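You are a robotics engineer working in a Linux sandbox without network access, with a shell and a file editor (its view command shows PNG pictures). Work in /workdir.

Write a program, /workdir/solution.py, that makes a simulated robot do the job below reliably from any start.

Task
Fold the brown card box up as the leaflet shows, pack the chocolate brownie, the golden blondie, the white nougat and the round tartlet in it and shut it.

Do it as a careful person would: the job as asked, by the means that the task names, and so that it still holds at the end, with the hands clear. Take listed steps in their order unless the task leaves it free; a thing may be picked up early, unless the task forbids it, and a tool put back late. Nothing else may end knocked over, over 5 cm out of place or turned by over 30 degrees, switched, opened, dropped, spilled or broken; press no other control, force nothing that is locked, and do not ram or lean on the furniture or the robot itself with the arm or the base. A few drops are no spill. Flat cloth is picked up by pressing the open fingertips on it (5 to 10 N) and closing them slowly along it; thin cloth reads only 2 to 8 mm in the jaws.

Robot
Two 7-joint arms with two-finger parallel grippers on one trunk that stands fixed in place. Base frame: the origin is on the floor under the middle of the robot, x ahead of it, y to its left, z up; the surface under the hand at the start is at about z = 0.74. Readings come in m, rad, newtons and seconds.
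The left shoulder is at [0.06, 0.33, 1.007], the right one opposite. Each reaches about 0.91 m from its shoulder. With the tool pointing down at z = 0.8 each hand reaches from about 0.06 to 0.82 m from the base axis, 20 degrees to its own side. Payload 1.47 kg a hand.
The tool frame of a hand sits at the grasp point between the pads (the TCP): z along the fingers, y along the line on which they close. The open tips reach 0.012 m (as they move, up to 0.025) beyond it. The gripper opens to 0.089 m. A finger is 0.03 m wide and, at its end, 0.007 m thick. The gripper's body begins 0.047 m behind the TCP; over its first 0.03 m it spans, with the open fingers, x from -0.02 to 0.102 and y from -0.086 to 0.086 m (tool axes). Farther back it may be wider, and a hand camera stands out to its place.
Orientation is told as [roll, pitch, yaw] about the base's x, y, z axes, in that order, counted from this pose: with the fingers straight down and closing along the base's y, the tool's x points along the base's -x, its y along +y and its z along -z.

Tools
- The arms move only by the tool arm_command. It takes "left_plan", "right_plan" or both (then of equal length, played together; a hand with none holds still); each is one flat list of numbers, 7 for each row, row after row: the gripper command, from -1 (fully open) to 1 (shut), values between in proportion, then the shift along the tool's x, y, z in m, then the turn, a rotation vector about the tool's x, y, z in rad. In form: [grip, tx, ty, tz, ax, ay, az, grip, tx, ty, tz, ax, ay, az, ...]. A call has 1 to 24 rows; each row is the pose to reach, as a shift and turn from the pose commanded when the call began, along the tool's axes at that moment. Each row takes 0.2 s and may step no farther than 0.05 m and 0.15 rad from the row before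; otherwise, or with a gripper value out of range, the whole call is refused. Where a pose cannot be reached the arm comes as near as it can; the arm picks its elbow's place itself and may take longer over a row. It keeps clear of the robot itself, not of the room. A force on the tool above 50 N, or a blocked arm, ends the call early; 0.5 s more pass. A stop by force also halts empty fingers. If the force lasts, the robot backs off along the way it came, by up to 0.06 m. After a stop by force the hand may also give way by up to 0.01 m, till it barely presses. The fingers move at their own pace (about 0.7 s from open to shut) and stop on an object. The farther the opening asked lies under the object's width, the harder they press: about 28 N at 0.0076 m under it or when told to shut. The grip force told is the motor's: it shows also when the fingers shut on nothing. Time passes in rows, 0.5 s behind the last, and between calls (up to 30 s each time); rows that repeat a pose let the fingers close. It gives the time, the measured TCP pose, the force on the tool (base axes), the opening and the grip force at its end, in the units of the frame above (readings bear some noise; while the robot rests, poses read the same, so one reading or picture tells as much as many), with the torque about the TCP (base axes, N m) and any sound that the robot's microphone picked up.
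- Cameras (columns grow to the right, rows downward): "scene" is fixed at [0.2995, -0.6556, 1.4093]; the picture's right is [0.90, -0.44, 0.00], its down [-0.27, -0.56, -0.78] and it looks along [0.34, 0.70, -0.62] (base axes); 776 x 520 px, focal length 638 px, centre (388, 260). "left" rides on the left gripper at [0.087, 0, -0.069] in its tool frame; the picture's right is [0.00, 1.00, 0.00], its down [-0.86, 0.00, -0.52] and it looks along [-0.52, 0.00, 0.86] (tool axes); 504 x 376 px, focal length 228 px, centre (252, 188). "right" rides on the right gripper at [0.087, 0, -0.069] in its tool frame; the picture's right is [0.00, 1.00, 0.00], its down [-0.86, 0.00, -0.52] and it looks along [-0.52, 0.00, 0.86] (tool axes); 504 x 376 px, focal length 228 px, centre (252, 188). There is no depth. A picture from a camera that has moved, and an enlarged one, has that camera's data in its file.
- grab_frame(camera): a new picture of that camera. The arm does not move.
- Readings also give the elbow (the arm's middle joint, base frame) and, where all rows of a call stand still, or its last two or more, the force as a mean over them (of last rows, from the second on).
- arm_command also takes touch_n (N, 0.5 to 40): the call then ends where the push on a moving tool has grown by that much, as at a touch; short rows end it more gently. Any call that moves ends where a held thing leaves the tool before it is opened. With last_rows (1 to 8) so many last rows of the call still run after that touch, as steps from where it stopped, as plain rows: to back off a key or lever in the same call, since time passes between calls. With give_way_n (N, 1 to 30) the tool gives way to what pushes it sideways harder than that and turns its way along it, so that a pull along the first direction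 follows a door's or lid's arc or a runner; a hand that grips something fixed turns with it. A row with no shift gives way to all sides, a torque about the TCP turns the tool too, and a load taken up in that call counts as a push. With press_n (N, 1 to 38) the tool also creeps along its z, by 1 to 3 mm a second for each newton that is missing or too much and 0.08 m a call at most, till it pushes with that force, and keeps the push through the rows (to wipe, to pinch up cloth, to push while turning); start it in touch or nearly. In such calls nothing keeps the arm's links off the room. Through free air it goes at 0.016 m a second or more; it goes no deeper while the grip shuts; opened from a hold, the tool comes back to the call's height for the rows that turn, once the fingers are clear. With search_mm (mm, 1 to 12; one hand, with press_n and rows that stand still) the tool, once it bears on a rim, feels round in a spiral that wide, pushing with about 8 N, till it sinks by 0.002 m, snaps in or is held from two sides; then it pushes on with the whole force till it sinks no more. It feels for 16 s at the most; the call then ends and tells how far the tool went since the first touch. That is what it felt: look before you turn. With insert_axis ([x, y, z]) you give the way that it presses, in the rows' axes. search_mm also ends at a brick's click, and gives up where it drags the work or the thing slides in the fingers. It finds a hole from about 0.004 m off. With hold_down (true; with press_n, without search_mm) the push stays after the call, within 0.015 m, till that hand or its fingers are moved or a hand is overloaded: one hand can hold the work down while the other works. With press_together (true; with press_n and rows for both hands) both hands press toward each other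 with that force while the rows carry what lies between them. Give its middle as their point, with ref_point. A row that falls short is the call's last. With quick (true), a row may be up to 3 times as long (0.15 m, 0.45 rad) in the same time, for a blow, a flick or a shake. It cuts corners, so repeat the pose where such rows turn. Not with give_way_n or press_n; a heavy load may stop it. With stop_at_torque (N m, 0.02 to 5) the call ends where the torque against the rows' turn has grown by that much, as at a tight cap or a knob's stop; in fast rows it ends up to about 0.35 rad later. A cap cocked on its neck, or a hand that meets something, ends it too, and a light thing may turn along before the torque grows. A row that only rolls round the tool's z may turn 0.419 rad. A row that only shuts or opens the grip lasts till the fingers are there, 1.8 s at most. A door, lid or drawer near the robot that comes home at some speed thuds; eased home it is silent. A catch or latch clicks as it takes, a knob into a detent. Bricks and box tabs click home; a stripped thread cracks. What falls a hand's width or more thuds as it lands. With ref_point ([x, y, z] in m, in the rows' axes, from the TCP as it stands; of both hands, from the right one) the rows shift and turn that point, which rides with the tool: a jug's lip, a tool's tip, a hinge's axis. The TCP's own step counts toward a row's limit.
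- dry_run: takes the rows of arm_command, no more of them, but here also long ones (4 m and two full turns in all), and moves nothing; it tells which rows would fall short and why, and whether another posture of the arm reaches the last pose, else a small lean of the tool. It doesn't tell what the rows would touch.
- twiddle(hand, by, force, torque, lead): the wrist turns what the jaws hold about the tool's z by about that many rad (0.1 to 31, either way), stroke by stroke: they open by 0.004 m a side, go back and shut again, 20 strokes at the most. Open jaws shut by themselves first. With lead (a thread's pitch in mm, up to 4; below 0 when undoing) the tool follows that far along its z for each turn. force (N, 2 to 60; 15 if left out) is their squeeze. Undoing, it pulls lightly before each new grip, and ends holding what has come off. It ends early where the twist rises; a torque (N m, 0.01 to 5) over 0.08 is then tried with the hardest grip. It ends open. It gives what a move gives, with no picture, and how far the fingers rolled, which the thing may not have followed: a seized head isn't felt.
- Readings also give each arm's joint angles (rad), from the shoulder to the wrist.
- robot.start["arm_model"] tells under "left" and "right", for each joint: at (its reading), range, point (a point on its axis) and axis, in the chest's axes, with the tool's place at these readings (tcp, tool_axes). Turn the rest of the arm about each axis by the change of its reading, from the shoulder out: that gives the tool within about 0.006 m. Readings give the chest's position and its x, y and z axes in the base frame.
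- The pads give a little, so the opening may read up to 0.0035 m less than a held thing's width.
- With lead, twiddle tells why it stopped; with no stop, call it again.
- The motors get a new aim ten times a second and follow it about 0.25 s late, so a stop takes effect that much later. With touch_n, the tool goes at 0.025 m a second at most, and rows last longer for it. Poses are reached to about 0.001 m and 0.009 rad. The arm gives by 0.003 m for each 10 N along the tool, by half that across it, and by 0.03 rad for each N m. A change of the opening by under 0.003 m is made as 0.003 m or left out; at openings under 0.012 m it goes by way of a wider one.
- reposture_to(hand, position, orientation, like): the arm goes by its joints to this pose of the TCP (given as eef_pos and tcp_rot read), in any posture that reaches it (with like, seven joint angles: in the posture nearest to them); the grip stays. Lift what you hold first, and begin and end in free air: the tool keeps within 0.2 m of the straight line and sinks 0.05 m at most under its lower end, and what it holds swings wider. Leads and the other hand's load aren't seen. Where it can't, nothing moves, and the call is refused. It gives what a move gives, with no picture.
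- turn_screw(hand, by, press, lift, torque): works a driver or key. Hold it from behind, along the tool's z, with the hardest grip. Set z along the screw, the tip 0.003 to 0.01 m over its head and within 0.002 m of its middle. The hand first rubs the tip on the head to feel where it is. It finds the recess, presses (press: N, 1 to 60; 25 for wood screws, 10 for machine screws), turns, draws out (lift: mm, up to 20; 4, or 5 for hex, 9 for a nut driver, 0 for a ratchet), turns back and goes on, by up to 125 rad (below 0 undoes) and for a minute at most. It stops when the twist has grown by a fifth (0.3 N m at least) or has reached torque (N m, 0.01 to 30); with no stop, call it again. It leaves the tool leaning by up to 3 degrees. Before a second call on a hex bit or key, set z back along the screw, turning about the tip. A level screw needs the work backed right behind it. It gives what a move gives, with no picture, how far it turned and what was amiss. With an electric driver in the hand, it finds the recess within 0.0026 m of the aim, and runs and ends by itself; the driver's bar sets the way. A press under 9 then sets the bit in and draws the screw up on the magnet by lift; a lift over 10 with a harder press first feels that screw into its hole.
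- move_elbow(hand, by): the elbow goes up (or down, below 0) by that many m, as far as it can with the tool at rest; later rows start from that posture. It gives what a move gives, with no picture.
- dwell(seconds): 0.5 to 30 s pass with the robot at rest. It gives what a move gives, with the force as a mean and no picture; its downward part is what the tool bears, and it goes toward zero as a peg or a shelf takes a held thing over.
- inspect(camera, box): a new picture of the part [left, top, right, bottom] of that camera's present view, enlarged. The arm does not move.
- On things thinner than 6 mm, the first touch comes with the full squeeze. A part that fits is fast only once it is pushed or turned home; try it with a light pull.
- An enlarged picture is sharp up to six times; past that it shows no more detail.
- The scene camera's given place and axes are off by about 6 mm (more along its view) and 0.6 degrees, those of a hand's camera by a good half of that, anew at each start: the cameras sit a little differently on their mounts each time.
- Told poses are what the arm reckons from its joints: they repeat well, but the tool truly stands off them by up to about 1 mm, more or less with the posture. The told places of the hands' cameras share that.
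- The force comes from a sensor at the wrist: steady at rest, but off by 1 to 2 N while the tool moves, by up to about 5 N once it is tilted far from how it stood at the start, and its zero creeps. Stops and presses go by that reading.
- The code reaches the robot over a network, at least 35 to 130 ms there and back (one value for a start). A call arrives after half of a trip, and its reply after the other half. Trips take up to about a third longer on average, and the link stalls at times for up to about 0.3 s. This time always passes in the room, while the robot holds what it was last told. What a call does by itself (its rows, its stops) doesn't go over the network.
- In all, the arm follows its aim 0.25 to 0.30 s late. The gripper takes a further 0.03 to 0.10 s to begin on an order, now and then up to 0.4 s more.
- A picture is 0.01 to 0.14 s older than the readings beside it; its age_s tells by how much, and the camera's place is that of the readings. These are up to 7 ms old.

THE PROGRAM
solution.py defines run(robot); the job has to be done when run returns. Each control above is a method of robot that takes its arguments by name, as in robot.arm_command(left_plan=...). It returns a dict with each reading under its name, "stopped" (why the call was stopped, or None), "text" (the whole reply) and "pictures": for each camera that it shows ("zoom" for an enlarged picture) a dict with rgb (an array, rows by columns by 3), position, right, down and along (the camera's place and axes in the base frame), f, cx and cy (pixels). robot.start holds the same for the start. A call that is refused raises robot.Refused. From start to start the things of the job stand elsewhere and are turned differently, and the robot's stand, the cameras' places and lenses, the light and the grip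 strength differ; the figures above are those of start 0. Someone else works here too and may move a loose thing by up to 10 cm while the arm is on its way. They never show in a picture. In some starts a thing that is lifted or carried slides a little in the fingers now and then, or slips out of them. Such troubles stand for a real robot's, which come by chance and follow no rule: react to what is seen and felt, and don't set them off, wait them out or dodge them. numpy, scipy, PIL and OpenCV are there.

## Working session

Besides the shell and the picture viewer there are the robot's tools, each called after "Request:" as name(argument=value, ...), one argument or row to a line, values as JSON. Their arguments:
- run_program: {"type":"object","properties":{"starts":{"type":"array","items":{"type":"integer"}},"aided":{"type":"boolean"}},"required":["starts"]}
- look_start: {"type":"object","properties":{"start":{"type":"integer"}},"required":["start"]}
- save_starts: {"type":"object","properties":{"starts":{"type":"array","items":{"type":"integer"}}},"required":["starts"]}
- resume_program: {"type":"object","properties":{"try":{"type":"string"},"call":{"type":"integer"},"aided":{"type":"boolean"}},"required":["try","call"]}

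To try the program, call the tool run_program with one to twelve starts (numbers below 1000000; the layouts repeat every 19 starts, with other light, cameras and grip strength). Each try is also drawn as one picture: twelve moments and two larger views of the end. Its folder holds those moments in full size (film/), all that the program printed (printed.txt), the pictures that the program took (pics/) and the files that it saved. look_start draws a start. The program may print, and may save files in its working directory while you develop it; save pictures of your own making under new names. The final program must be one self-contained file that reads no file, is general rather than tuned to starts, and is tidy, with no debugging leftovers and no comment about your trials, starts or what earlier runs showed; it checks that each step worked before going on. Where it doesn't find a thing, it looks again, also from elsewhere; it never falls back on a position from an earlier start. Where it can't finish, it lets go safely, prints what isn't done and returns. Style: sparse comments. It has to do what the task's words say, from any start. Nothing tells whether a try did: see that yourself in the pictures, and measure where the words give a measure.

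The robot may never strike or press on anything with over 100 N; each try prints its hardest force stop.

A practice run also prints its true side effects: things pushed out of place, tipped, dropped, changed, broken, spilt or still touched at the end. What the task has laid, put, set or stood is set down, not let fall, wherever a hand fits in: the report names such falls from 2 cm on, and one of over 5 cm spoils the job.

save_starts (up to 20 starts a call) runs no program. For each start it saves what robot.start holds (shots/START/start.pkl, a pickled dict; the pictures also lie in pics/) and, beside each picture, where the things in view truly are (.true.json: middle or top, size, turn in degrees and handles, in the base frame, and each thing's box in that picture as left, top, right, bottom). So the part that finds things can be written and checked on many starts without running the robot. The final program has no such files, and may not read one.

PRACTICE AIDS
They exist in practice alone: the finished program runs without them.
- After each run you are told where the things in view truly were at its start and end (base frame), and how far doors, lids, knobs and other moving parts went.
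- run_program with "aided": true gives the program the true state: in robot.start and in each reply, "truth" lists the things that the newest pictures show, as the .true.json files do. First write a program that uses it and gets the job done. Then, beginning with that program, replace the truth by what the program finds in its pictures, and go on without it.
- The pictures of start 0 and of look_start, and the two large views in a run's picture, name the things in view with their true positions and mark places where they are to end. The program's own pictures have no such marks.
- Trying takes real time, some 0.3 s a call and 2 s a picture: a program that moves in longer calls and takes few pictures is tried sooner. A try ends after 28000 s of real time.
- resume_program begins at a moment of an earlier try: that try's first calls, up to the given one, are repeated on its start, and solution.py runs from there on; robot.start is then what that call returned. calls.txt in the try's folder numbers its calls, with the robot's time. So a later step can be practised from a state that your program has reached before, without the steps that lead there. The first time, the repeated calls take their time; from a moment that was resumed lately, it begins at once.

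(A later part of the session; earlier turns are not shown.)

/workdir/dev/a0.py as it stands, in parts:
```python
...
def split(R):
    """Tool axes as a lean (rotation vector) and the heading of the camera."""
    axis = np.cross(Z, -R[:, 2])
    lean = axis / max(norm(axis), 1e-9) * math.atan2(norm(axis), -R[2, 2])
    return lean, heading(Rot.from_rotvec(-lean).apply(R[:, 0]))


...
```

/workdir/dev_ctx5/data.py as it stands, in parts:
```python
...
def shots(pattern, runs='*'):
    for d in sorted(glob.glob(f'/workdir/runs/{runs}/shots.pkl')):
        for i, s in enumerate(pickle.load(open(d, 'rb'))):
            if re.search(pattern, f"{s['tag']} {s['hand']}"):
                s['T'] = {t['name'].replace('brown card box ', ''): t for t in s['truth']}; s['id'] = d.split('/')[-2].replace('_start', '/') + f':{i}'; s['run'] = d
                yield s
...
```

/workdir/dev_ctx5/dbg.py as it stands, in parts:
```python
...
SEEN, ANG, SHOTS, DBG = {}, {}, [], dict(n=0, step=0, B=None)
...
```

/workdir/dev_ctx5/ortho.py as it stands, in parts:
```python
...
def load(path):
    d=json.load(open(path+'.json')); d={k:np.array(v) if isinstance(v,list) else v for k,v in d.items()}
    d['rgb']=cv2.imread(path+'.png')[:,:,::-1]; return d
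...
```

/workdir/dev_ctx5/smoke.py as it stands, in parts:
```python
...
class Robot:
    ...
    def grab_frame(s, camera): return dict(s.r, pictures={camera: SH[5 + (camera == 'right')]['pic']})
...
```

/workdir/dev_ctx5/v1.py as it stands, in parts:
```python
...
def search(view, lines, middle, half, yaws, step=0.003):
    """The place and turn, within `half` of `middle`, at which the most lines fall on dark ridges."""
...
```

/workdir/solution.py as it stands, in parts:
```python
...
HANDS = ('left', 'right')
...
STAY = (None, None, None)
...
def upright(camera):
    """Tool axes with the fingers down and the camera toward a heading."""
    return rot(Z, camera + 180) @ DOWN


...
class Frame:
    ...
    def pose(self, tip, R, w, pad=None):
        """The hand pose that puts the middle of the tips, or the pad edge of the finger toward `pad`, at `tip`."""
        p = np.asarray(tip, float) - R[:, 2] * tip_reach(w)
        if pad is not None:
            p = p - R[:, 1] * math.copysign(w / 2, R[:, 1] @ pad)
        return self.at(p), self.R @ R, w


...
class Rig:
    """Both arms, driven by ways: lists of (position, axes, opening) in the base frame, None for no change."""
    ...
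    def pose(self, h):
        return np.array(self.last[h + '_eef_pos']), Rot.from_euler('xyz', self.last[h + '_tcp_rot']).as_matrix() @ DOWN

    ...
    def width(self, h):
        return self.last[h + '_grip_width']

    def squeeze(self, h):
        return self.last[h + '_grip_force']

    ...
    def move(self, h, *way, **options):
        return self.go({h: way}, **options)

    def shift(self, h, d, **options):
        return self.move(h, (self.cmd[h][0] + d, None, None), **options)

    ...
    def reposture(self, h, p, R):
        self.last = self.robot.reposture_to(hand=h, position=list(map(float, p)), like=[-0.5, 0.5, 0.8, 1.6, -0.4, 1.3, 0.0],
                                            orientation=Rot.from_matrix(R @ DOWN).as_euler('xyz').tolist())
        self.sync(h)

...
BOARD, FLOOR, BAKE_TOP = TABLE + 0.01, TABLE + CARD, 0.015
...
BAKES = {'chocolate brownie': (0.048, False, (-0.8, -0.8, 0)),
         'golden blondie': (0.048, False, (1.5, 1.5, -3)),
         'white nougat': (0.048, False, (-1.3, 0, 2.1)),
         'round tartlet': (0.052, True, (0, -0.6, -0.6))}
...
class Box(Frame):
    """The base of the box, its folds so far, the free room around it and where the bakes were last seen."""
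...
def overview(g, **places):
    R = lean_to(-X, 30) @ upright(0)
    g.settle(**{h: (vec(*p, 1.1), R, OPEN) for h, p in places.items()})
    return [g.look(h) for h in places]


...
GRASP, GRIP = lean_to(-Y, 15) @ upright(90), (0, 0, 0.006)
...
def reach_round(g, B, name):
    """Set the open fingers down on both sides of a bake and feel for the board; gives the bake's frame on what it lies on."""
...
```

```bash
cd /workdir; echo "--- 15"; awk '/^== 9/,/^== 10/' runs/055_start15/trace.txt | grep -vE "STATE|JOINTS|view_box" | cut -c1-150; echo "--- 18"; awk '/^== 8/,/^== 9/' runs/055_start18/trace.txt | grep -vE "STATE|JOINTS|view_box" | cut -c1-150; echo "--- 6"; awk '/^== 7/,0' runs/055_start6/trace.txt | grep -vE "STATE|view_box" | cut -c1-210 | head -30
```

```text
--- 15
== 9 packing the white nougat call 315 t=572 bw=38 fw=89 iw=94 lbe=96 lfe=90 llw=54 ls=89 lf=70 rbe=94 rfe=90 rlw=54 rs=89 wt=85 [0.425, -0.17, 0.741]
316 hover_over:1117<reach_round:1135 
318 reach_round:1137<pack_bake:1151 
319 reach_round:1138<pack_bake:1151 
320 reach_round:1139<pack_bake:1151  !! stopped in row 8 (left hand): the force on the tool changed by as much as was asked; the c
321 reach_round:1141<pack_bake:1151 
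   bottom f0.70 seen 0.7 true 0.7
323 pack_bake:1152  |l[0,-1,-1] w42.0 g2.1 !! stopped in row 7 (left hand): the held thing left the tool; the commanded pose is now the 
324 pack_bake:1152  |l[0,-1,-1] w41.5 g1.3
325 pack_bake:1154 nougat[0.497,0.119,0.81]60/0 |l[0,-1,-1] w41.5 g1.0
326 pack_bake:1155 nougat[0.391,-0.196,0.812]75/6 |l[0,0,-1] w41.5 g1.8
327 pack_bake:1157 nougat[0.391,-0.196,0.758]75/6 |l[0,-1,-1] w41.5 g0.8
328 pack_bake:1159 nougat[0.39,-0.196,0.753]75/0
329 pack_bake:1160 
   landed [ 34. -28.   0.] true [ 34. -28.  13.]
== 10 packing the round tartlet call 333 t=601 bw=38 fw=89 iw=94 lbe=96 lfe=90 llw=54 ls=89 lf=70 rbe=94 rfe=90 rlw=54 rs=89 wt=85 [0.425, -0.17, 0.74
== 99 end call 396 t=722 bw=90 fw=89 iw=94 lbe=95 lfe=90 llw=88 ls=90 lid=92 lf=88 rbe=94 rfe=90 rlw=88 rs=90 wt=85 [0.405, -0.164, 0.741] -104.0
--- 18
== 8 packing the golden blondie call 299 t=559 bw=39 fw=89 iw=93 lbe=95 lfe=90 llw=54 ls=89 lf=70 rbe=95 rfe=90 rlw=54 rs=89 wt=86 [0.495, -0.17, 0.74
300 hover_over:1117<reach_round:1135 
302 reach_round:1137<pack_bake:1151 
303 reach_round:1138<pack_bake:1151 
304 reach_round:1139<pack_bake:1151  !! stopped in row 7 (left hand): the force on the tool changed by as much as was asked; the c
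305 reach_round:1141<pack_bake:1151 
   bottom f0.67 seen 1.4 true 0.7
307 pack_bake:1152  |l[0,0,0] w42.2 g1.9 !! stopped in row 7 (left hand): the held thing left the tool; the commanded pose is now the 
308 pack_bake:1152  |l[0,0,0] w41.4 g1.4 !! stopped in row 1 (left hand): the held thing left the tool; the commanded pose is now the 
309 pack_bake:1152  |l[0,0,0] w41.4 g1.1
310 pack_bake:1154 blondie[0.489,0.153,0.81]-19/0
311 holds:141<pack_bake:1155  |l[0,0,0] w41.4 g0.9
312 holds:141<pack_bake:1157  |l[0,0,0] w41.4 g1.3
313 pack_bake:1157 blondie[0.49,0.152,0.76]-19/0 |l[1,0,2] w41.4 g2.0
314 pack_bake:1159 
315 pack_bake:1160 
   landed None true [-310.  -87.   20.]
FAIL check
320 hover_over:1117<reach_round:1135 
322 reach_round:1137<pack_bake:1151 
323 reach_round:1138<pack_bake:1151 
324 reach_round:1139<pack_bake:1151  !! stopped in row 6 (left hand): the force on the tool changed by as much as was asked; the c
325 reach_round:1141<pack_bake:1151 
   bottom f0.67 seen 3.5 true 2.1
327 pack_bake:1152  |l[0,0,0] w41.0 g1.2
328 pack_bake:1154 blondie[0.49,0.152,0.811]-19/0 |l[0,0,0] w41.0 g1.3
329 pack_bake:1155 blondie[0.537,-0.147,0.812]-15/6 |l[1,0,0] w41.0 g1.6
330 pack_bake:1157 blondie[0.539,-0.147,0.758]-15/6 |l[0,0,0] w41.0 g1.7
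331 pack_bake:1159 blondie[0.539,-0.148,0.753]-14/0
332 pack_bake:1160 
   landed [-34.  36.   0.] true [-32.  38.  13.]
== 9 packing the white nougat call 336 t=616 bw=39 fw=89 iw=93 lbe=95 lfe=90 llw=54 ls=89 lf=70 rbe=95 rfe=90 rlw=54 rs=89 wt=86 [0.495, -0.17, 0.741]
--- 6
== 7 packing the chocolate brownie call 315 t=556 bw=39 fw=90 iw=100 lbe=95 lfe=90 llw=54 ls=89 lf=69 rbe=95 rfe=90 rlw=54 rs=89 wt=79 [0.495, -0.17, 0.741] -105.0
JOINTS [0.4, 0.3, 0.4, 1.8, -0.3, 1.0, 1.0] [-0.4, -0.3, 0.0, 2.3, 0.0, 1.2, -0.3]
316 hover_over:1117<reach_round:1135 
318 reach_round:1137<pack_bake:1151 brownie[0.712,0.247,0.76]140/0
319 reach_round:1138<pack_bake:1151 
320 reach_round:1139<pack_bake:1151  !! stopped in row 8 (left hand): the force on the tool changed by as much as was asked; the c
321 reach_round:1141<pack_bake:1151 
   bottom f0.29 seen 11.9 true 31.2
323 reach_round:1145<pack_bake:1151  |l[0,0,-2] w65.9 g0.0
324 hover_over:1117<reach_round:1135 
326 hover_over:1117<reach_round:1135 
328 reach_round:1137<pack_bake:1151 
329 reach_round:1138<pack_bake:1151 
330 reach_round:1139<pack_bake:1151  !! stopped in row 8 (left hand): the force on the tool changed by as much as was asked; the c
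331 reach_round:1141<pack_bake:1151 
   bottom f0.30 seen 7.8 true 0.7
333 reach_round:1145<pack_bake:1151 
334 hover_over:1117<reach_round:1135 
336 reach_round:1137<pack_bake:1151 
337 reach_round:1138<pack_bake:1151 
338 reach_round:1139<pack_bake:1151  !! stopped in row 8 (left hand): the force on the tool changed by as much as was asked; the c
339 reach_round:1141<pack_bake:1151 
   bottom f0.31 seen 7.0 true 0.9
341 reach_round:1145<pack_bake:1151 
342 hover_over:1117<reach_round:1135 
344 reach_round:1137<pack_bake:1151 
345 reach_round:1138<pack_bake:1151 
346 reach_round:1139<pack_bake:1151  !! stopped in row 8 (left hand): the force on the tool changed by as much as was asked; the c
347 reach_round:1141<pack_bake:1151 
   bottom f0.30 seen 8.2 true 0.8
```

```bash
cd /workdir && python3 - <<'E'
import pickle,glob,re
for d,n in (('055_start15','white nougat'),('055_start18','golden blondie')):
    S=pickle.load(open(f'runs/{d}/shots.pkl','rb')); last=None
    for s in S:
        for t in s['truth']:
            if t['name']==n:
                k={a:b for a,b in t.items() if a not in('box','centre','yaw','name','foot_top_z')}
                if k!=last: print(d,s['tag'][:20],k); last=k
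for d in sorted(glob.glob('runs/05[245]_start*')):
    out=d[5:]; step=0; prev=''
    for l in open(d+'/trace.txt'):
        m=re.match(r'== (\d+)',l)
        if m:
            step=int(m.group(1))
            if 7<=step<=10: out+=' |'
        if 'bottom' in l: prev='b'; ln=None; continue
        m=re.match(r'\d+ pack_bake:(\d+)',l)
        if m and prev:
            if ln is None: ln=int(m.group(1))
            if int(m.group(1))<=ln+2:
                g=re.search(r'w([\d.]+) g([\d.]+)',l)
                out+=' '+(f"{float(g.group(1)):.0f}:{g.group(2)}" if g else '-')+'!'*('left the tool' in l)
            else: prev=''
    if '|' in out: print(out)
E
```

```text
055_start15 0 overview:602<surve {'size': [0.048, 0.048, 0.02], 'tilt': 0}
055_start18 0 overview:602<surve {'size': [0.048, 0.048, 0.02], 'tilt': 0}
052_start1 | 42:2.6 42:2.6 | 42:3.5 41:3.1 | 42:3.5 42:3.0 | 46:2.0 46:3.1
052_start12 | 41:2.7 41:2.3 | 41:2.6 41:2.7 | 41:2.6 41:3.1 | 46:1.6 46:1.8
052_start16 | 42:2.4 42:2.7 | 42:2.9 42:2.5 | 42:2.8 42:3.3 | 46:2.1 46:2.6
052_start2 | 42:4.6! 42:3.2 42:2.9 | 42:3.4 42:3.3 | 42:4.0 42:3.8 | 46:2.4 46:2.8
052_start4 | 40:4.4 40:4.3 | 40:4.8 40:5.2 | 40:4.9 40:5.0 | 44:3.3 44:2.9
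052_start9 | 42:4.2 42:3.3 | 42:3.3! 42:2.9 42:1.9 | 41:3.9 41:4.2 | 47:4.2! 46:2.2 46:2.1
054_start9 | 42:3.9 -! 41:1.7 41:2.0 | 42:4.1! 43:4.3! 42:1.8 42:1.8 | 42:4.1! 42:2.4 42:2.4 | 42:16.0 47:7.1! 46:2.7
055_start10 | 42:3.3 42:3.9 | 42:3.9 42:3.7 | 42:4.2 42:3.6 | 46:3.0 46:3.1
055_start11 | 42:2.6 42:2.8 | 42:2.7 42:3.1 | 42:2.4 42:2.4 | 46:1.8 46:1.5
055_start13 | 42:3.7 42:3.9 | 42:2.7 42:3.3 | 42:3.2 42:3.5 | 46:2.6 46:2.1
055_start14 | 42:7.1! -! 42:2.0 42:1.4 | 42:3.2! 42:1.7 42:1.6 42:1.5 42:1.4 | 43:4.8! 42:2.2 42:2.2 | 46:2.3 46:2.1
055_start15 | -! 41:2.7 41:2.5 | 42:3.9 42:3.3 | 42:2.1! 42:1.3 42:1.0 | 44:3.2 44:3.2
055_start17 | 42:5.1 42:4.2 | 42:3.8 42:4.3 | 42:4.1 42:4.3 | 48:2.1! 46:3.4 46:3.6
055_start18 | 42:1.2! 42:1.4 42:1.4 | 42:1.9! 41:1.4! 41:1.1 - 41:1.2 41:1.3 | 41:3.8 41:3.7 | 45:3.1 45:3.1
055_start2 | 42:3.6 42:4.0 | 42:3.3 42:2.7 | 42:3.7 42:3.6 | 46:2.6 46:3.3
055_start3 | 43:5.9! 42:1.7 42:1.6 | 42:3.2 42:3.1 | 42:3.4 42:2.8 | 46:1.5 46:1.8
055_start5 | 41:2.7 41:2.9 | -! 42:1.8 41:1.3 | 41:2.9 41:2.8 | 44:2.6 44:2.5
055_start6 |
055_start7 | 42:3.3 41:3.6 | 42:2.7! 42:1.6 42:2.2 | 42:3.6! 42:2.0 42:2.1 | 46:2.8 46:2.7
```

```bash
cd /workdir && awk '/^== 10/,/^== 11/' runs/054_start9/trace.txt | grep -E "pack_bake|bottom" | grep -v view_box | cut -c1-170; echo; awk '/^== 7/,/^== 9/' runs/055_start14/trace.txt | grep -E "^[0-9]+ (pack_bake|holds)|bottom" | cut -c1-130;  grep -n "^ *3[0-9][0-9] " runs/054_start9/calls.txt | sed -n '50,62p'; for s in 15 18 14 3 5 7; do python3 - <<E
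import re
T=[l for l in open('runs/055_start$s/trace.txt')]; C={int(l.split()[0]):float(l.split()[1]) for l in open('runs/055_start$s/calls.txt') if l.split()[0].isdigit()}
o='$s: '
for l in T:
    m=re.match(r'(\d+) pack_bake:1152',l)
    if m:
        n=int(m.group(1)); r=re.search(r'row (\d+)',l); o+=f" {C[n]-C[n-1]:.1f}s"+(f"(row{r.group(1)})" if r else '')
print(o)
E
done
```

```text
350 reach_round:1135<pack_bake:1149 
351 reach_round:1136<pack_bake:1149 
352 reach_round:1137<pack_bake:1149  !! stopped in row 7 (left hand): the force on the tool changed by as much as was asked; the c
353 reach_round:1139<pack_bake:1149 
   bottom f0.81 seen 0.5 true 0.3
355 pack_bake:1150  |l[0,0,1] w42.0 g16.0
356 pack_bake:1152 tartlet[0.447,0.191,0.765]-134/0 |l[0,0,0] w47.1 g7.1 !! stopped in row 1 (left hand): the held thing left the tool; the commanded pose is now the 
357 pack_bake:1152 tartlet[0.448,0.19,0.81]-134/0 |l[0,0,0] w45.6 g2.7
358 pack_bake:1153 tartlet[0.439,-0.131,0.811]-134/6 |l[0,0,0] w45.6 g3.3
359 pack_bake:1155 tartlet[0.44,-0.131,0.757]-134/6 |l[0,0,0] w45.6 g2.6
360 pack_bake:1157 tartlet[0.44,-0.131,0.753]-135/0
361 pack_bake:1158 

   bottom f0.53 seen 1.2 true 1.1
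261 pack_bake:1152  |l[0,0,1] w42.5 g7.1 !! stopped in row 7 (left hand): the held thing left the tool; the commanded pose is now 
262 pack_bake:1152  !! stopped in row 1 (left hand): the held thing left the tool; the commanded pose is now the 
263 pack_bake:1152  |l[0,0,2] w41.5 g2.0
264 pack_bake:1154 brownie[0.569,0.079,0.81]75/0 |l[0,0,0] w41.5 g1.4
265 pack_bake:1155 brownie[0.518,-0.211,0.812]75/6 |l[1,0,0] w41.5 g1.7
266 pack_bake:1157 brownie[0.519,-0.211,0.758]75/6 |l[0,0,1] w41.5 g1.7
267 pack_bake:1159 brownie[0.519,-0.211,0.753]76/0
268 pack_bake:1160 
   bottom f0.65 seen 1.1 true 0.7
280 pack_bake:1152  |l[0,-1,1] w42.5 g3.2 !! stopped in row 7 (left hand): the held thing left the tool; the commanded pose is now
281 pack_bake:1152  |l[0,0,1] w41.5 g1.7
282 pack_bake:1154 blondie[0.597,0.164,0.81]65/0 |l[0,0,1] w41.5 g1.6
283 pack_bake:1155 blondie[0.535,-0.146,0.812]75/6 |l[0,0,0] w41.5 g1.6
284 pack_bake:1157 blondie[0.535,-0.146,0.758]75/6 |l[0,0,0] w41.5 g1.1
285 pack_bake:1159 blondie[0.535,-0.146,0.753]75/0
286 pack_bake:1160 
   bottom f0.45 seen 8.4 true 1.2
   bottom f0.61 seen 1.2 true 1.8
322 pack_bake:1152 blondie[0.535,-0.144,0.753]76/0 |l[0,0,1] w41.5 g1.5
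323 pack_bake:1154 blondie[0.534,-0.144,0.805]76/1 |l[0,-1,1] w41.5 g1.4
324 pack_bake:1155 blondie[0.534,-0.145,0.803]75/8 |l[1,0,0] w41.5 g1.3
325 pack_bake:1157 blondie[0.535,-0.145,0.753]75/0 |l[0,0,4] w42.0 g3.1
326 pack_bake:1159 
327 pack_bake:1160 
349:349 642.4 s grab_frame
350:350 644.3 s arm_command
351:351 646.3 s arm_command
352:352 648.3 s arm_command
353:353 649.1 s arm_command
354:354 649.2 s grab_frame
355:355 652.3 s arm_command
356:356 653.0 s arm_command
357:357 654.5 s arm_command
358:358 657.1 s arm_command
359:359 659.9 s arm_command
360:360 661.3 s arm_command
361:361 663.0 s arm_command
15:  2.7s(row7) 0.8s 2.3s 3.4s(row7) 0.8s 2.4s
18:  3.2s(row7) 0.9s 2.9s(row7) 1.2s(row1) 0.8s 2.3s 3.0s 2.8s
14:  2.8s(row7) 0.9s(row1) 0.8s 2.7s(row7) 0.8s 2.6s 2.7s(row7) 0.8s 2.2s
3:  3.6s(row7) 0.8s 2.5s 2.4s 2.7s
5:  2.9s 3.2s(row7) 1.4s 2.3s 2.6s
7:  2.9s 2.9s(row7) 0.9s 2.8s(row7) 0.9s 3.1s
```

```bash
cd /workdir && cat > dev/x1.py <<'E'

def run(robot):
    g, B = Rig(robot), Box(); DBG['B'] = B
    for h, y in zip(HANDS, (0.25, -0.3)):
        g.reposture(h, (0.45, y, 1.0), upright(0))
    view, = overview(g, left=(0.44, 0.2))
    B.bakes = {name: Frame((*SEEN[name]['centre'][:2], BOARD), SEEN[name]['yaw']) for name in BAKES}
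    k0 = int(SEEN['chocolate brownie']['centre'][0] * 1000)
    for k, name in enumerate(BAKES):
        size = BAKES[name][0]; F = reach_round(g, B, name); kind = 'ABCD'[(k + k0) % 4]
        w = size - (0.007 if kind in 'AC' else 0.005); out = []
        for rep in range(12):
            n = DBG['n']
            if kind in 'AB': g.move('left', *[F.pose(GRIP, GRASP, v) for v in np.linspace(size + 0.01, w, 5)], STAY, STAY)
            else:
                g.move('left', F.pose(GRIP, GRASP, w)[:2] + (None,)); n += 1
                g.move('left', (None, None, w), STAY, STAY)
            out.append(f"{g.width('left')*1000:.1f}:{g.squeeze('left'):.1f}" + '!' * (DBG['n'] - n - 1))
            g.move('left', F.pose(GRIP, GRASP, size + 0.018), STAY, STAY)
        print(name.split()[1], kind, *out)
        g.shift('left', Z * 0.08)
E
cat dev/a[0-7].py dev/dbg.py dev/x1.py > solution.py; python3 -m py_compile solution.py
python3 - <<'E'
import pickle
for d in ('055_start6','055_start14'):
    S=pickle.load(open(f'/workdir/runs/{d}/shots.pkl','rb'))
    print(d,[(i,s['tag'].split(':')[0]) for i,s in enumerate(S) if s['tag'][0] in '789'][:22])
E
```

```text
055_start6 [(38, '7 hover_over'), (39, '7 reach_round'), (40, '7 hover_over'), (41, '7 hover_over'), (42, '7 reach_round'), (43, '7 hover_over'), (44, '7 reach_round'), (45, '7 hover_over'), (46, '7 reach_round'), (47, '7 hover_over'), (48, '7 reach_round'), (49, '7 hover_over'), (50, '7 reach_round'), (51, '7 hover_over'), (52, '7 reach_round'), (53, '7 hover_over'), (54, '7 reach_round'), (55, '7 hover_over'), (56, '7 overview'), (57, '7 hover_over'), (58, '7 reach_round'), (59, '7 hover_over')]
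055_start14 [(32, '7 hover_over'), (33, '7 reach_round'), (34, '7 view_box'), (35, '8 hover_over'), (36, '8 reach_round'), (37, '8 view_box'), (38, '8 overview'), (39, '8 overview'), (40, '8 overview'), (41, '8 overview'), (42, '8 hover_over'), (43, '8 reach_round'), (44, '8 hover_over'), (45, '8 reach_round'), (46, '8 view_box'), (47, '9 hover_over'), (48, '9 reach_round'), (49, '9 view_box')]
```

Request:
run_program(
  starts=[18,15,14,7],
  aided=true,
)

```text
start 18: the program ran to its end; ended at 250 s after 171 calls; force stops 0; side effects: none; picture: runs/056_start18/film.png
truly, at the start (base frame, m): brown card box middle [0.471, -0.279, 0.741], turned -80.0 degrees; chocolate brownie middle [0.401, 0.172, 0.76], turned -8.0 degrees; brown card box inside top [0.473, -0.279, 0.743], turned -80.0 degrees; golden blondie middle [0.489, 0.153, 0.76], turned -18.0 degrees; white nougat middle [0.419, 0.26, 0.76], turned -15.0 degrees; round tartlet middle [0.507, 0.241, 0.76], turned -12.0 degrees; brown card box left side middle [0.452, -0.172, 0.741], turned to 0.0 degrees (shut 90.0, open 0.0); brown card box left front ear middle [0.352, -0.19, 0.741], turned to -0.0 degrees (shut 90.0, open 0.0); square board middle [0.454, 0.207, 0.745], turned -12.0 degrees; brown card box left back ear middle [0.55, -0.155, 0.741], turned to 0.0 degrees (shut 90.0, open 0.0); brown card box front wall middle [0.374, -0.297, 0.741], turned to -0.0 degrees (shut 90.0, open 0.0); brown card box wall top middle [0.348, -0.301, 0.741], turned to -0.0 degrees (shut 90.0, open 0.0); brown card box back wall middle [0.569, -0.262, 0.741], turned to -0.0 degrees (shut 90.0, open 0.0); brown card box inner wall middle [0.323, -0.305, 0.741], turned to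 -0.0 degrees (shut 90.0, open 0.0); brown card box left lid wing middle [0.647, -0.148, 0.741], turned to 0.0 degrees (shut 90.0, open 0.0); brown card box right side middle [0.49, -0.387, 0.741], turned to 0.0 degrees (shut 90.0, open 0.0)
truly, at the end (base frame, m): brown card box middle [0.471, -0.279, 0.741], turned -80.0 degrees; chocolate brownie middle [0.402, 0.174, 0.76], turned -8.0 degrees; brown card box inside top [0.473, -0.279, 0.743], turned -80.0 degrees; golden blondie middle [0.494, 0.155, 0.76], turned -17.0 degrees; white nougat middle [0.417, 0.263, 0.76], turned -15.0 degrees; round tartlet middle [0.508, 0.244, 0.76], turned -6.0 degrees; square board middle [0.454, 0.207, 0.745], turned -12.0 degrees; brown card box front wall middle [0.374, -0.297, 0.741], turned to -0.0 degrees (shut 90.0, open 0.0); brown card box right side middle [0.49, -0.387, 0.741], turned to 0.0 degrees (shut 90.0, open 0.0); brown card box wall top middle [0.348, -0.301, 0.741], turned to -0.0 degrees (shut 90.0, open 0.0); brown card box right front ear middle [0.39, -0.404, 0.741], turned to -0.0 degrees (shut 90.0, open 0.0); brown card box back wall middle [0.569, -0.262, 0.741], turned to -0.0 degrees (shut 90.0, open 0.0); brown card box inner wall middle [0.323, -0.305, 0.741], turned to -0.0 degrees (shut 90.0, open 0.0); brown card box left side middle [0.452, -0.172, 0.741], turned to 0.0 degrees (shut 90.0, open 0.0); brown card box left front ear middle [0.352, -0.19, 0.741], turned to -0.0 degrees (shut 90.0, open 0.0); brown card box right back ear middle [0.587, -0.369, 0.741], turned to 0.0 degrees (shut 90.0, open 0.0)
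truly, parts that move: brown card box left side turns from 90 (shut) to 0 (open) degrees: 0 at the start, 0 to 0 on the way, 0 at the end; brown card box left front ear turns from 90 (shut) to 0 (open) degrees: -0 at the start, -0 to -0 on the way, -0 at the end; brown card box left back ear turns from 90 (shut) to 0 (open) degrees: 0 at the start, 0 to 0 on the way, 0 at the end; brown card box front wall turns from 90 (shut) to 0 (open) degrees: -0 at the start, -0 to -0 on the way, -0 at the end; brown card box wall top turns from 90 (shut) to 0 (open) degrees: -0 at the start, -0 to -0 on the way, -0 at the end; brown card box back wall turns from 90 (shut) to 0 (open) degrees: -0 at the start, -0 to -0 on the way, -0 at the end; brown card box inner wall turns from 90 (shut) to 0 (open) degrees: -0 at the start, -0 to -0 on the way, -0 at the end; brown card box left lid wing turns from 90 (shut) to 0 (open) degrees: 0 at the start, 0 to 0 on the way, 0 at the end
brownie B 42.6:3.3 42.6:2.7 42.2:3.4 43.7:1.4! 42.2:2.4 42.2:2.1 42.2:1.9 42.2:2.2 42.2:3.0 42.2:2.2 42.2:1.9 42.6:2.3
blondie C 42.2:0.8! 41.4:1.8 40.7:2.7 41.4:1.7 40.7:2.0 41.4:1.9 40.7:2.8 41.0:2.3 41.0:2.3 41.4:1.4 40.7:2.2 41.4:2.1
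nougat D 44.1:1.9 43.7:1.4 43.7:2.5 42.6:3.0 44.1:2.4 43.7:1.5 43.7:2.0 43.7:2.2! 42.9:2.4 42.6:3.2 43.7:1.7! 42.6:2.2
tartlet A 44.5:4.1 46.4:1.2! 44.8:2.3!! 44.1:1.9 44.1:2.4 46.4:1.1! 46.0:1.3! 45.6:1.8 46.0:1.5! 46.0:0.9!! 45.2:1.5 44.5:1.0

start 15: the program ran to its end; ended at 250 s after 181 calls; force stops 0; side effects: none; picture: runs/056_start15/film.png
truly, at the start (base frame, m): brown card box middle [0.529, -0.219, 0.741], turned -150.0 degrees; chocolate brownie middle [0.577, 0.079, 0.76], turned 67.0 degrees; brown card box inside top [0.53, -0.22, 0.743], turned -150.0 degrees; golden blondie middle [0.618, 0.159, 0.76], turned 57.0 degrees; white nougat middle [0.497, 0.119, 0.76], turned 60.0 degrees; round tartlet middle [0.537, 0.2, 0.76], turned 63.0 degrees; brown card box right front ear middle [0.384, -0.186, 0.741], turned to -0.0 degrees (shut 90.0, open 0.0); brown card box front wall middle [0.479, -0.133, 0.741], turned to -0.0 degrees (shut 90.0, open 0.0); brown card box wall top middle [0.466, -0.111, 0.741], turned to -0.0 degrees (shut 90.0, open 0.0); brown card box inner wall middle [0.453, -0.089, 0.741], turned to 0.0 degrees (shut 90.0, open 0.0); brown card box right side middle [0.435, -0.274, 0.741], turned to 0.0 degrees (shut 90.0, open 0.0); square board middle [0.557, 0.139, 0.745], turned 63.0 degrees; brown card box left front ear middle [0.572, -0.076, 0.741], turned to -0.0 degrees (shut 90.0, open 0.0); brown card box left side middle [0.624, -0.164, 0.741], turned to 0.0 degrees (shut 90.0, open 0.0); brown card box right back ear middle [0.485, -0.359, 0.741], turned to 0.0 degrees (shut 90.0, open 0.0); brown card box back wall middle [0.579, -0.305, 0.741], turned to -0.0 degrees (shut 90.0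, open 0.0)
truly, at the end (base frame, m): brown card box middle [0.529, -0.219, 0.741], turned -150.0 degrees; chocolate brownie middle [0.58, 0.075, 0.76], turned 67.0 degrees; brown card box inside top [0.53, -0.22, 0.743], turned -150.0 degrees; golden blondie middle [0.591, 0.147, 0.76], turned 57.0 degrees; white nougat middle [0.5, 0.115, 0.76], turned 61.0 degrees; round tartlet middle [0.543, 0.196, 0.76], turned 64.0 degrees; square board middle [0.557, 0.139, 0.745], turned 63.0 degrees; brown card box right side middle [0.435, -0.274, 0.741], turned to 0.0 degrees (shut 90.0, open 0.0); brown card box right back ear middle [0.485, -0.359, 0.741], turned to 0.0 degrees (shut 90.0, open 0.0); brown card box back wall middle [0.579, -0.305, 0.741], turned to -0.0 degrees (shut 90.0, open 0.0); brown card box right front ear middle [0.384, -0.186, 0.741], turned to -0.0 degrees (shut 90.0, open 0.0); brown card box left front ear middle [0.572, -0.076, 0.741], turned to -0.0 degrees (shut 90.0, open 0.0); brown card box right lid wing middle [0.542, -0.438, 0.741], turned to 0.0 degrees (shut 90.0, open 0.0); brown card box front wall middle [0.479, -0.133, 0.741], turned to -0.0 degrees (shut 90.0, open 0.0); brown card box inner wall middle [0.453, -0.089, 0.741], turned to 0.0 degrees (shut 90.0, open 0.0); brown card box wall top middle [0.466, -0.111, 0.741], turned to -0.0 degrees (shut 90.0, open 0.0)
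truly, parts that move: brown card box right front ear turns from 90 (shut) to 0 (open) degrees: -0 at the start, -0 to -0 on the way, -0 at the end; brown card box front wall turns from 90 (shut) to 0 (open) degrees: -0 at the start, -0 to -0 on the way, -0 at the end; brown card box wall top turns from 90 (shut) to 0 (open) degrees: -0 at the start, -0 to -0 on the way, -0 at the end; brown card box inner wall turns from 90 (shut) to 0 (open) degrees: 0 at the start, 0 to 0 on the way, 0 at the end; brown card box right side turns from 90 (shut) to 0 (open) degrees: 0 at the start, 0 to 0 on the way, 0 at the end; brown card box left front ear turns from 90 (shut) to 0 (open) degrees: -0 at the start, -0 to -0 on the way, -0 at the end; brown card box left side turns from 90 (shut) to 0 (open) degrees: 0 at the start, 0 to 0 on the way, 0 at the end; brown card box right back ear turns from 90 (shut) to 0 (open) degrees: 0 at the start, 0 to 0 on the way, 0 at the end
brownie B 42.8:2.2!! 42.8:2.5! 43.9:1.0!! 43.2:1.9!!! 43.7:1.6 42.8:1.4 42.8:1.5 42.8:1.8 42.8:2.1 42.8:1.4 42.8:2.1 42.8:1.8
blondie C 42.4:3.5 42.4:2.6 42.0:2.0! 42.0:2.4 41.5:1.9 41.5:2.5 41.3:2.3 42.0:2.1 41.5:2.6 41.5:2.2 41.5:2.2 41.3:2.7
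nougat D 43.7:1.8 43.7:2.0 42.8:1.9! 43.7:1.5 42.8:2.6 43.7:2.0 43.7:1.9 43.7:2.0 43.7:2.5 42.8:2.0 43.7:2.5 42.8:2.7
tartlet A 45.6:2.3! 46.0:2.3!! 44.4:2.6 46.0:1.2!! 45.1:2.3 46.4:2.1! 45.6:1.6! 53.2:1.8! 45.6:1.8! 45.6:1.7! 46.0:2.2! 45.6:2.1!

start 14: the program ran to its end; ended at 242 s after 168 calls; force stops 0; side effects: none; picture: runs/056_start14/film.png
truly, at the start (base frame, m): brown card box middle [0.544, -0.246, 0.741], turned -114.0 degrees; chocolate brownie middle [0.568, 0.078, 0.76], turned 75.0 degrees; brown card box inside top [0.546, -0.247, 0.743], turned -114.0 degrees; golden blondie middle [0.597, 0.164, 0.76], turned 65.0 degrees; white nougat middle [0.483, 0.107, 0.76], turned 68.0 degrees; round tartlet middle [0.511, 0.193, 0.76], turned 71.0 degrees; brown card box right side middle [0.5, -0.346, 0.741], turned to 0.0 degrees (shut 90.0, open 0.0); brown card box right front ear middle [0.407, -0.305, 0.741], turned to -0.0 degrees (shut 90.0, open 0.0); brown card box front wall middle [0.454, -0.206, 0.741], turned to -0.0 degrees (shut 90.0, open 0.0); square board middle [0.54, 0.136, 0.745], turned 71.0 degrees; brown card box wall top middle [0.43, -0.196, 0.741], turned to -0.0 degrees (shut 90.0, open 0.0); brown card box inner wall middle [0.407, -0.185, 0.741], turned to 0.0 degrees (shut 90.0, open 0.0); brown card box right back ear middle [0.59, -0.386, 0.741], turned to 0.0 degrees (shut 90.0, open 0.0); brown card box back wall middle [0.635, -0.287, 0.741], turned to -0.0 degrees (shut 90.0, open 0.0); brown card box left side middle [0.589, -0.147, 0.741], turned to 0.0 degrees (shut 90.0, open 0.0); brown card box left front ear middle [0.496, -0.106, 0.741], turned to -0.0 degrees (shut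 90.0, open 0.0)
truly, at the end (base frame, m): brown card box middle [0.544, -0.246, 0.741], turned -114.0 degrees; chocolate brownie middle [0.569, 0.079, 0.76], turned 76.0 degrees; brown card box inside top [0.546, -0.247, 0.743], turned -114.0 degrees; golden blondie middle [0.595, 0.162, 0.76], turned 65.0 degrees; white nougat middle [0.486, 0.106, 0.76], turned 68.0 degrees; round tartlet middle [0.516, 0.192, 0.76], turned 70.0 degrees; square board middle [0.54, 0.135, 0.745], turned 71.0 degrees; brown card box right front ear middle [0.407, -0.305, 0.741], turned to -0.0 degrees (shut 90.0, open 0.0); brown card box right side middle [0.5, -0.346, 0.741], turned to 0.0 degrees (shut 90.0, open 0.0); brown card box front wall middle [0.454, -0.206, 0.741], turned to -0.0 degrees (shut 90.0, open 0.0); brown card box wall top middle [0.43, -0.196, 0.741], turned to -0.0 degrees (shut 90.0, open 0.0); brown card box inner wall middle [0.407, -0.185, 0.741], turned to 0.0 degrees (shut 90.0, open 0.0); brown card box right back ear middle [0.59, -0.386, 0.741], turned to 0.0 degrees (shut 90.0, open 0.0); brown card box back wall middle [0.635, -0.287, 0.741], turned to -0.0 degrees (shut 90.0, open 0.0); brown card box left front ear middle [0.496, -0.106, 0.741], turned to -0.0 degrees (shut 90.0, open 0.0); brown card box left side middle [0.589, -0.147, 0.741], turned to 0.0 degrees (shut 90.0, open 0.0)
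truly, parts that move: brown card box right side turns from 90 (shut) to 0 (open) degrees: 0 at the start, 0 to 0 on the way, 0 at the end; brown card box right front ear turns from 90 (shut) to 0 (open) degrees: -0 at the start, -0 to -0 on the way, -0 at the end; brown card box front wall turns from 90 (shut) to 0 (open) degrees: -0 at the start, -0 to -0 on the way, -0 at the end; brown card box wall top turns from 90 (shut) to 0 (open) degrees: -0 at the start, -0 to -0 on the way, -0 at the end; brown card box inner wall turns from 90 (shut) to 0 (open) degrees: 0 at the start, 0 to 0 on the way, 0 at the end; brown card box right back ear turns from 90 (shut) to 0 (open) degrees: 0 at the start, 0 to 0 on the way, 0 at the end; brown card box back wall turns from 90 (shut) to 0 (open) degrees: -0 at the start, -0 to -0 on the way, -0 at the end; brown card box left side turns from 90 (shut) to 0 (open) degrees: 0 at the start, 0 to 0 on the way, 0 at the end
brownie A 41.5:3.4 42.0:1.9! 40.8:2.8 40.8:2.2 40.8:1.8 40.8:2.6 40.8:2.6 40.8:2.7 40.8:2.1 41.5:1.9 40.8:2.4 40.8:2.2
blondie B 42.8:2.1 42.8:2.2 42.8:2.6 42.8:1.7 43.2:1.8 43.5:2.1 43.2:2.1 42.8:2.4 42.8:2.6 42.8:2.2 42.8:1.9 42.8:1.8
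nougat C 42.0:3.4 42.5:2.8 42.5:2.9 42.5:2.5 42.5:2.6 42.5:2.8 42.0:2.2!! 42.0:2.7 42.5:2.7 42.5:2.4 42.5:2.4 42.5:2.2
tartlet D 47.5:1.7!! 48.0:1.5 47.5:2.2 48.0:1.6 47.5:2.1 47.5:1.7!! 47.5:0.9 47.5:0.9! 47.5:1.3 47.5:1.2 47.5:1.8! 48.0:1.4

start 7: the program crashed; ended at 52 s after 37 calls; force stops 0; side effects: none; picture: runs/056_start7/film.png
truly, at the start (base frame, m): brown card box middle [0.46, -0.278, 0.741], turned 177.0 degrees; chocolate brownie middle [0.597, 0.132, 0.76], turned 130.0 degrees; brown card box inside top [0.46, -0.279, 0.743], turned 177.0 degrees; golden blondie middle [0.544, 0.205, 0.76], turned 120.0 degrees; white nougat middle [0.525, 0.079, 0.76], turned 123.0 degrees; round tartlet middle [0.472, 0.152, 0.76], turned 126.0 degrees; square board middle [0.534, 0.142, 0.745], turned 126.0 degrees; brown card box back wall middle [0.454, -0.377, 0.741], turned to -0.0 degrees (shut 90.0, open 0.0); brown card box left side middle [0.569, -0.284, 0.741], turned to 0.0 degrees (shut 90.0, open 0.0); brown card box front wall middle [0.466, -0.179, 0.741], turned to -0.0 degrees (shut 90.0, open 0.0); brown card box right side middle [0.351, -0.271, 0.741], turned to 0.0 degrees (shut 90.0, open 0.0); brown card box left back ear middle [0.563, -0.383, 0.741], turned to 0.0 degrees (shut 90.0, open 0.0); brown card box right back ear middle [0.345, -0.37, 0.741], turned to 0.0 degrees (shut 90.0, open 0.0); brown card box wall top middle [0.468, -0.153, 0.741], turned to -0.0 degrees (shut 90.0, open 0.0); brown card box left front ear middle [0.575, -0.183, 0.741], turned to -0.0 degrees (shut 90.0, open 0.0); brown card box right front ear middle [0.357, -0.17, 0.741], turned to -0.0 degrees (shut 90.0, open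 0.0)
truly, at the end (base frame, m): brown card box middle [0.46, -0.278, 0.741], turned 177.0 degrees; chocolate brownie middle [0.597, 0.132, 0.76], turned 130.0 degrees; brown card box inside top [0.46, -0.279, 0.743], turned 177.0 degrees; golden blondie middle [0.544, 0.205, 0.76], turned 120.0 degrees; white nougat middle [0.525, 0.079, 0.76], turned 123.0 degrees; round tartlet middle [0.472, 0.152, 0.76], turned 126.0 degrees; square board middle [0.534, 0.142, 0.745], turned 126.0 degrees; brown card box back wall middle [0.454, -0.377, 0.741], turned to -0.0 degrees (shut 90.0, open 0.0); brown card box right side middle [0.351, -0.271, 0.741], turned to 0.0 degrees (shut 90.0, open 0.0); brown card box left side middle [0.569, -0.284, 0.741], turned to 0.0 degrees (shut 90.0, open 0.0); brown card box front wall middle [0.466, -0.179, 0.741], turned to -0.0 degrees (shut 90.0, open 0.0); brown card box right back ear middle [0.345, -0.37, 0.741], turned to 0.0 degrees (shut 90.0, open 0.0); brown card box left back ear middle [0.563, -0.383, 0.741], turned to 0.0 degrees (shut 90.0, open 0.0); brown card box wall top middle [0.468, -0.153, 0.741], turned to -0.0 degrees (shut 90.0, open 0.0); brown card box right front ear middle [0.357, -0.17, 0.741], turned to -0.0 degrees (shut 90.0, open 0.0); brown card box inner wall middle [0.469, -0.127, 0.741], turned to 0.0 degrees (shut 90.0, open 0.0)
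truly, parts that move: brown card box back wall turns from 90 (shut) to 0 (open) degrees: -0 at the start, -0 to -0 on the way, -0 at the end; brown card box left side turns from 90 (shut) to 0 (open) degrees: 0 at the start, 0 to 0 on the way, 0 at the end; brown card box front wall turns from 90 (shut) to 0 (open) degrees: -0 at the start, -0 to -0 on the way, -0 at the end; brown card box right side turns from 90 (shut) to 0 (open) degrees: 0 at the start, 0 to 0 on the way, 0 at the end; brown card box left back ear turns from 90 (shut) to 0 (open) degrees: 0 at the start, 0 to 0 on the way, 0 at the end; brown card box right back ear turns from 90 (shut) to 0 (open) degrees: 0 at the start, 0 to 0 on the way, 0 at the end; brown card box wall top turns from 90 (shut) to 0 (open) degrees: -0 at the start, -0 to -0 on the way, -0 at the end; brown card box left front ear turns from 90 (shut) to 0 (open) degrees: -0 at the start, -0 to -0 on the way, -0 at the end
Traceback (most recent call last):
  File "solution.py", line 1423, in run
    size = BAKES[name][0]; F = reach_round(g, B, name); kind = 'ABCD'[(k + k0) % 4]
                               ~~~~~~~~~~~^^^^^^^^^^^^
  File "solution.py", line 1146, in reach_round
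    raise Failed(f'the fingers do not get round the {name}')
<run_path>.Failed: the fingers do not get round the chocolate brownie
```

```bash
cd /workdir && cat > dev/x1.py <<'E'

def run(robot):
    g, B = Rig(robot), Box(); DBG['B'] = B
    g.reposture('left', (0.45, 0.25, 1.0), upright(0))
    view, = overview(g, left=(0.44, 0.2))
    B.bakes = {name: Frame((*SEEN[name]['centre'][:2], BOARD), SEEN[name]['yaw']) for name in BAKES}
    for name in list(BAKES)[2:]:
        size = BAKES[name][0]; F = reach_round(g, B, name)
        w = size - 0.007
        for rep in range(14):
            if rep % 2: g.move('left', *[F.pose(GRIP, GRASP, v) for v in np.linspace(size + 0.01, w, 5)])
            else: g.move('left', F.pose(GRIP, GRASP, w))
            out = [g.last] + [robot.grab_frame(camera='left') for _ in range(12)]
            print(name.split()[1][0], 'ramp' if rep % 2 else 'jump', *[f"{r['left_grip_width']*1000:.0f}:{r['left_grip_force']:.0f}" for r in out], '%.1fs' % (out[-1]['clock'] - out[0]['clock']), file=open('log.txt', 'a'))
            g.move('left', F.pose(GRIP, GRASP, size + 0.018), STAY, STAY)
        g.shift('left', Z * 0.08)
E
cat dev/a[0-7].py dev/dbg.py dev/x1.py > solution.py; python3 -m py_compile solution.py
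python3 - <<'E'
import pickle,cv2,numpy as np
ims=[]
for d,i in (('055_start6',42),('056_start7',2),('055_start14',43),('055_start14',37),('055_start14',34),('055_start14',46)):
    s=pickle.load(open(f'/workdir/runs/{d}/shots.pkl','rb'))[i]; im=s['pic']['rgb'][...,::-1].copy(); cv2.putText(im,f"{d[4:]} {i} {s['tag'][:16]}",(4,14),0,0.5,(0,0,255),1); ims.append(cv2.resize(im,(420,313),interpolation=cv2.INTER_AREA))
cv2.imwrite('/workdir/view/o.png',np.vstack([np.hstack(ims[:3]),np.hstack(ims[3:])]))
E
grep -E "bottom" runs/056_start7/trace.txt; grep -E "landed|FAIL" runs/055_start14/trace.txt
```

```text
   bottom f0.29 seen 3.2 true 2.2
   bottom f0.26 seen 6.9 true 1.9
   bottom f0.27 seen 4.2 true 1.9
   bottom f0.25 seen 5.2 true 2.2
   landed [32. 34.  0.] true [33. 34. 13.]
FAIL the box is not to be seen
   landed [-36.  32.   0.] true [-34.  33.  13.]
   landed [ 32. -26.   0.] true [ 34. -26.  13.]
   landed [-40. -24.   0.] true [-34. -25.  13.]
FAIL the box is not to be seen
FAIL the box is not to be seenTraceback (most recent call last):
  File "<stdin>", line 4, in <module>
FileNotFoundError: [Errno 2] No such file or directory: '/workdir/runs/056_start7/shots.pkl'
```

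View /workdir/view/o.png

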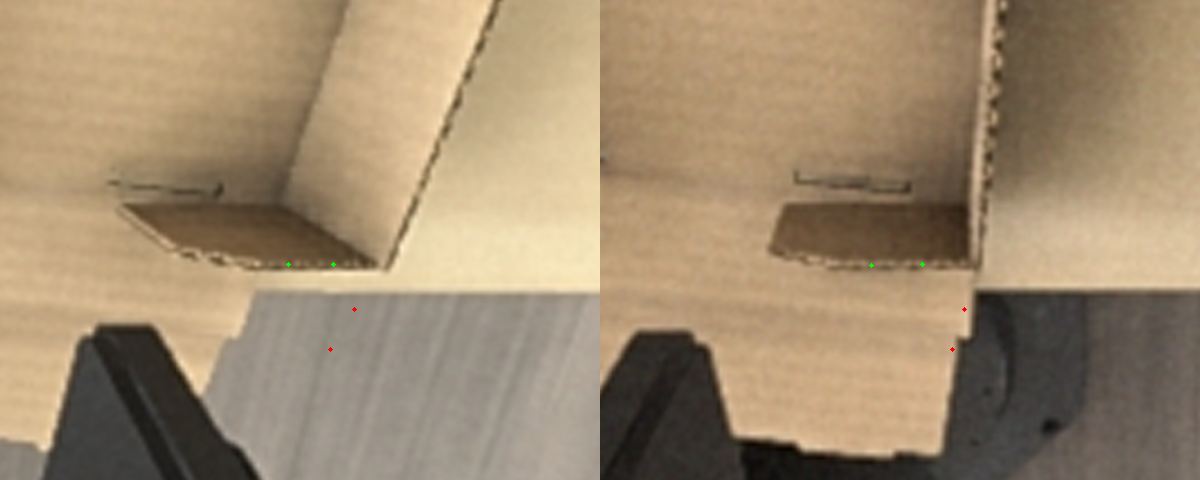

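Request:
run_program(
  starts=[15],
  aided=true,
)

```text
start 15: the program crashed; ended at 19 s after 24 calls; force stops 0; side effects: nougat is still touched; picture: runs/057_start15/film.png
truly, at the start (base frame, m): brown card box middle [0.529, -0.219, 0.741], turned -150.0 degrees; chocolate brownie middle [0.577, 0.079, 0.76], turned 67.0 degrees; brown card box inside top [0.53, -0.22, 0.743], turned -150.0 degrees; golden blondie middle [0.618, 0.159, 0.76], turned 57.0 degrees; white nougat middle [0.497, 0.119, 0.76], turned 60.0 degrees; round tartlet middle [0.537, 0.2, 0.76], turned 63.0 degrees; brown card box right front ear middle [0.384, -0.186, 0.741], turned to -0.0 degrees (shut 90.0, open 0.0); brown card box front wall middle [0.479, -0.133, 0.741], turned to -0.0 degrees (shut 90.0, open 0.0); brown card box wall top middle [0.466, -0.111, 0.741], turned to -0.0 degrees (shut 90.0, open 0.0); brown card box inner wall middle [0.453, -0.089, 0.741], turned to 0.0 degrees (shut 90.0, open 0.0); brown card box right side middle [0.435, -0.274, 0.741], turned to 0.0 degrees (shut 90.0, open 0.0); square board middle [0.557, 0.139, 0.745], turned 63.0 degrees; brown card box left front ear middle [0.572, -0.076, 0.741], turned to -0.0 degrees (shut 90.0, open 0.0); brown card box left side middle [0.624, -0.164, 0.741], turned to 0.0 degrees (shut 90.0, open 0.0); brown card box right back ear middle [0.485, -0.359, 0.741], turned to 0.0 degrees (shut 90.0, open 0.0); brown card box back wall middle [0.579, -0.305, 0.741], turned to -0.0 degrees (shut 90.0, open 0.0)
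truly, at the end (base frame, m): brown card box middle [0.529, -0.219, 0.741], turned -150.0 degrees; chocolate brownie middle [0.579, 0.079, 0.76], turned 67.0 degrees; brown card box inside top [0.53, -0.22, 0.743], turned -150.0 degrees; golden blondie middle [0.62, 0.159, 0.76], turned 57.0 degrees; white nougat middle [0.496, 0.118, 0.761], turned 60.0 degrees; round tartlet middle [0.539, 0.2, 0.76], turned 63.0 degrees; square board middle [0.56, 0.14, 0.745], turned 63.0 degrees; brown card box inner wall middle [0.453, -0.089, 0.741], turned to 0.0 degrees (shut 90.0, open 0.0); brown card box left front ear middle [0.572, -0.076, 0.741], turned to -0.0 degrees (shut 90.0, open 0.0); brown card box wall top middle [0.466, -0.111, 0.741], turned to -0.0 degrees (shut 90.0, open 0.0); brown card box front wall middle [0.479, -0.133, 0.741], turned to -0.0 degrees (shut 90.0, open 0.0); brown card box left side middle [0.624, -0.164, 0.741], turned to 0.0 degrees (shut 90.0, open 0.0); brown card box right front ear middle [0.384, -0.186, 0.741], turned to -0.0 degrees (shut 90.0, open 0.0); brown card box right side middle [0.435, -0.274, 0.741], turned to 0.0 degrees (shut 90.0, open 0.0); brown card box right back ear middle [0.485, -0.359, 0.741], turned to 0.0 degrees (shut 90.0, open 0.0); brown card box back wall middle [0.579, -0.305, 0.741], turned to -0.0 degrees (shut 90.0, open 0.0)
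truly, parts that move: brown card box right front ear turns from 90 (shut) to 0 (open) degrees: -0 at the start, -0 to -0 on the way, -0 at the end; brown card box front wall turns from 90 (shut) to 0 (open) degrees: -0 at the start, -0 to -0 on the way, -0 at the end; brown card box wall top turns from 90 (shut) to 0 (open) degrees: -0 at the start, -0 to -0 on the way, -0 at the end; brown card box inner wall turns from 90 (shut) to 0 (open) degrees: 0 at the start, 0 to 0 on the way, 0 at the end; brown card box right side turns from 90 (shut) to 0 (open) degrees: 0 at the start, 0 to 0 on the way, 0 at the end; brown card box left front ear turns from 90 (shut) to 0 (open) degrees: -0 at the start, -0 to -0 on the way, -0 at the end; brown card box left side turns from 90 (shut) to 0 (open) degrees: 0 at the start, 0 to 0 on the way, 0 at the end; brown card box right back ear turns from 90 (shut) to 0 (open) degrees: 0 at the start, 0 to 0 on the way, 0 at the end
Traceback (most recent call last):
  File "solution.py", line 1427, in run
    print(name.split()[1][0], 'ramp' if rep % 2 else 'jump', *[f"{r['left_grip_width']*1000:.0f}:{r['left_grip_force']:.0f}" for r in out], '%.1fs' % (out[-1]['clock'] - out[0]['clock']), file=open('log.txt', 'a'))
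                                                                  ~^^^^^^^^^^^^^^^^^^^
KeyError: 'left_grip_width'
```

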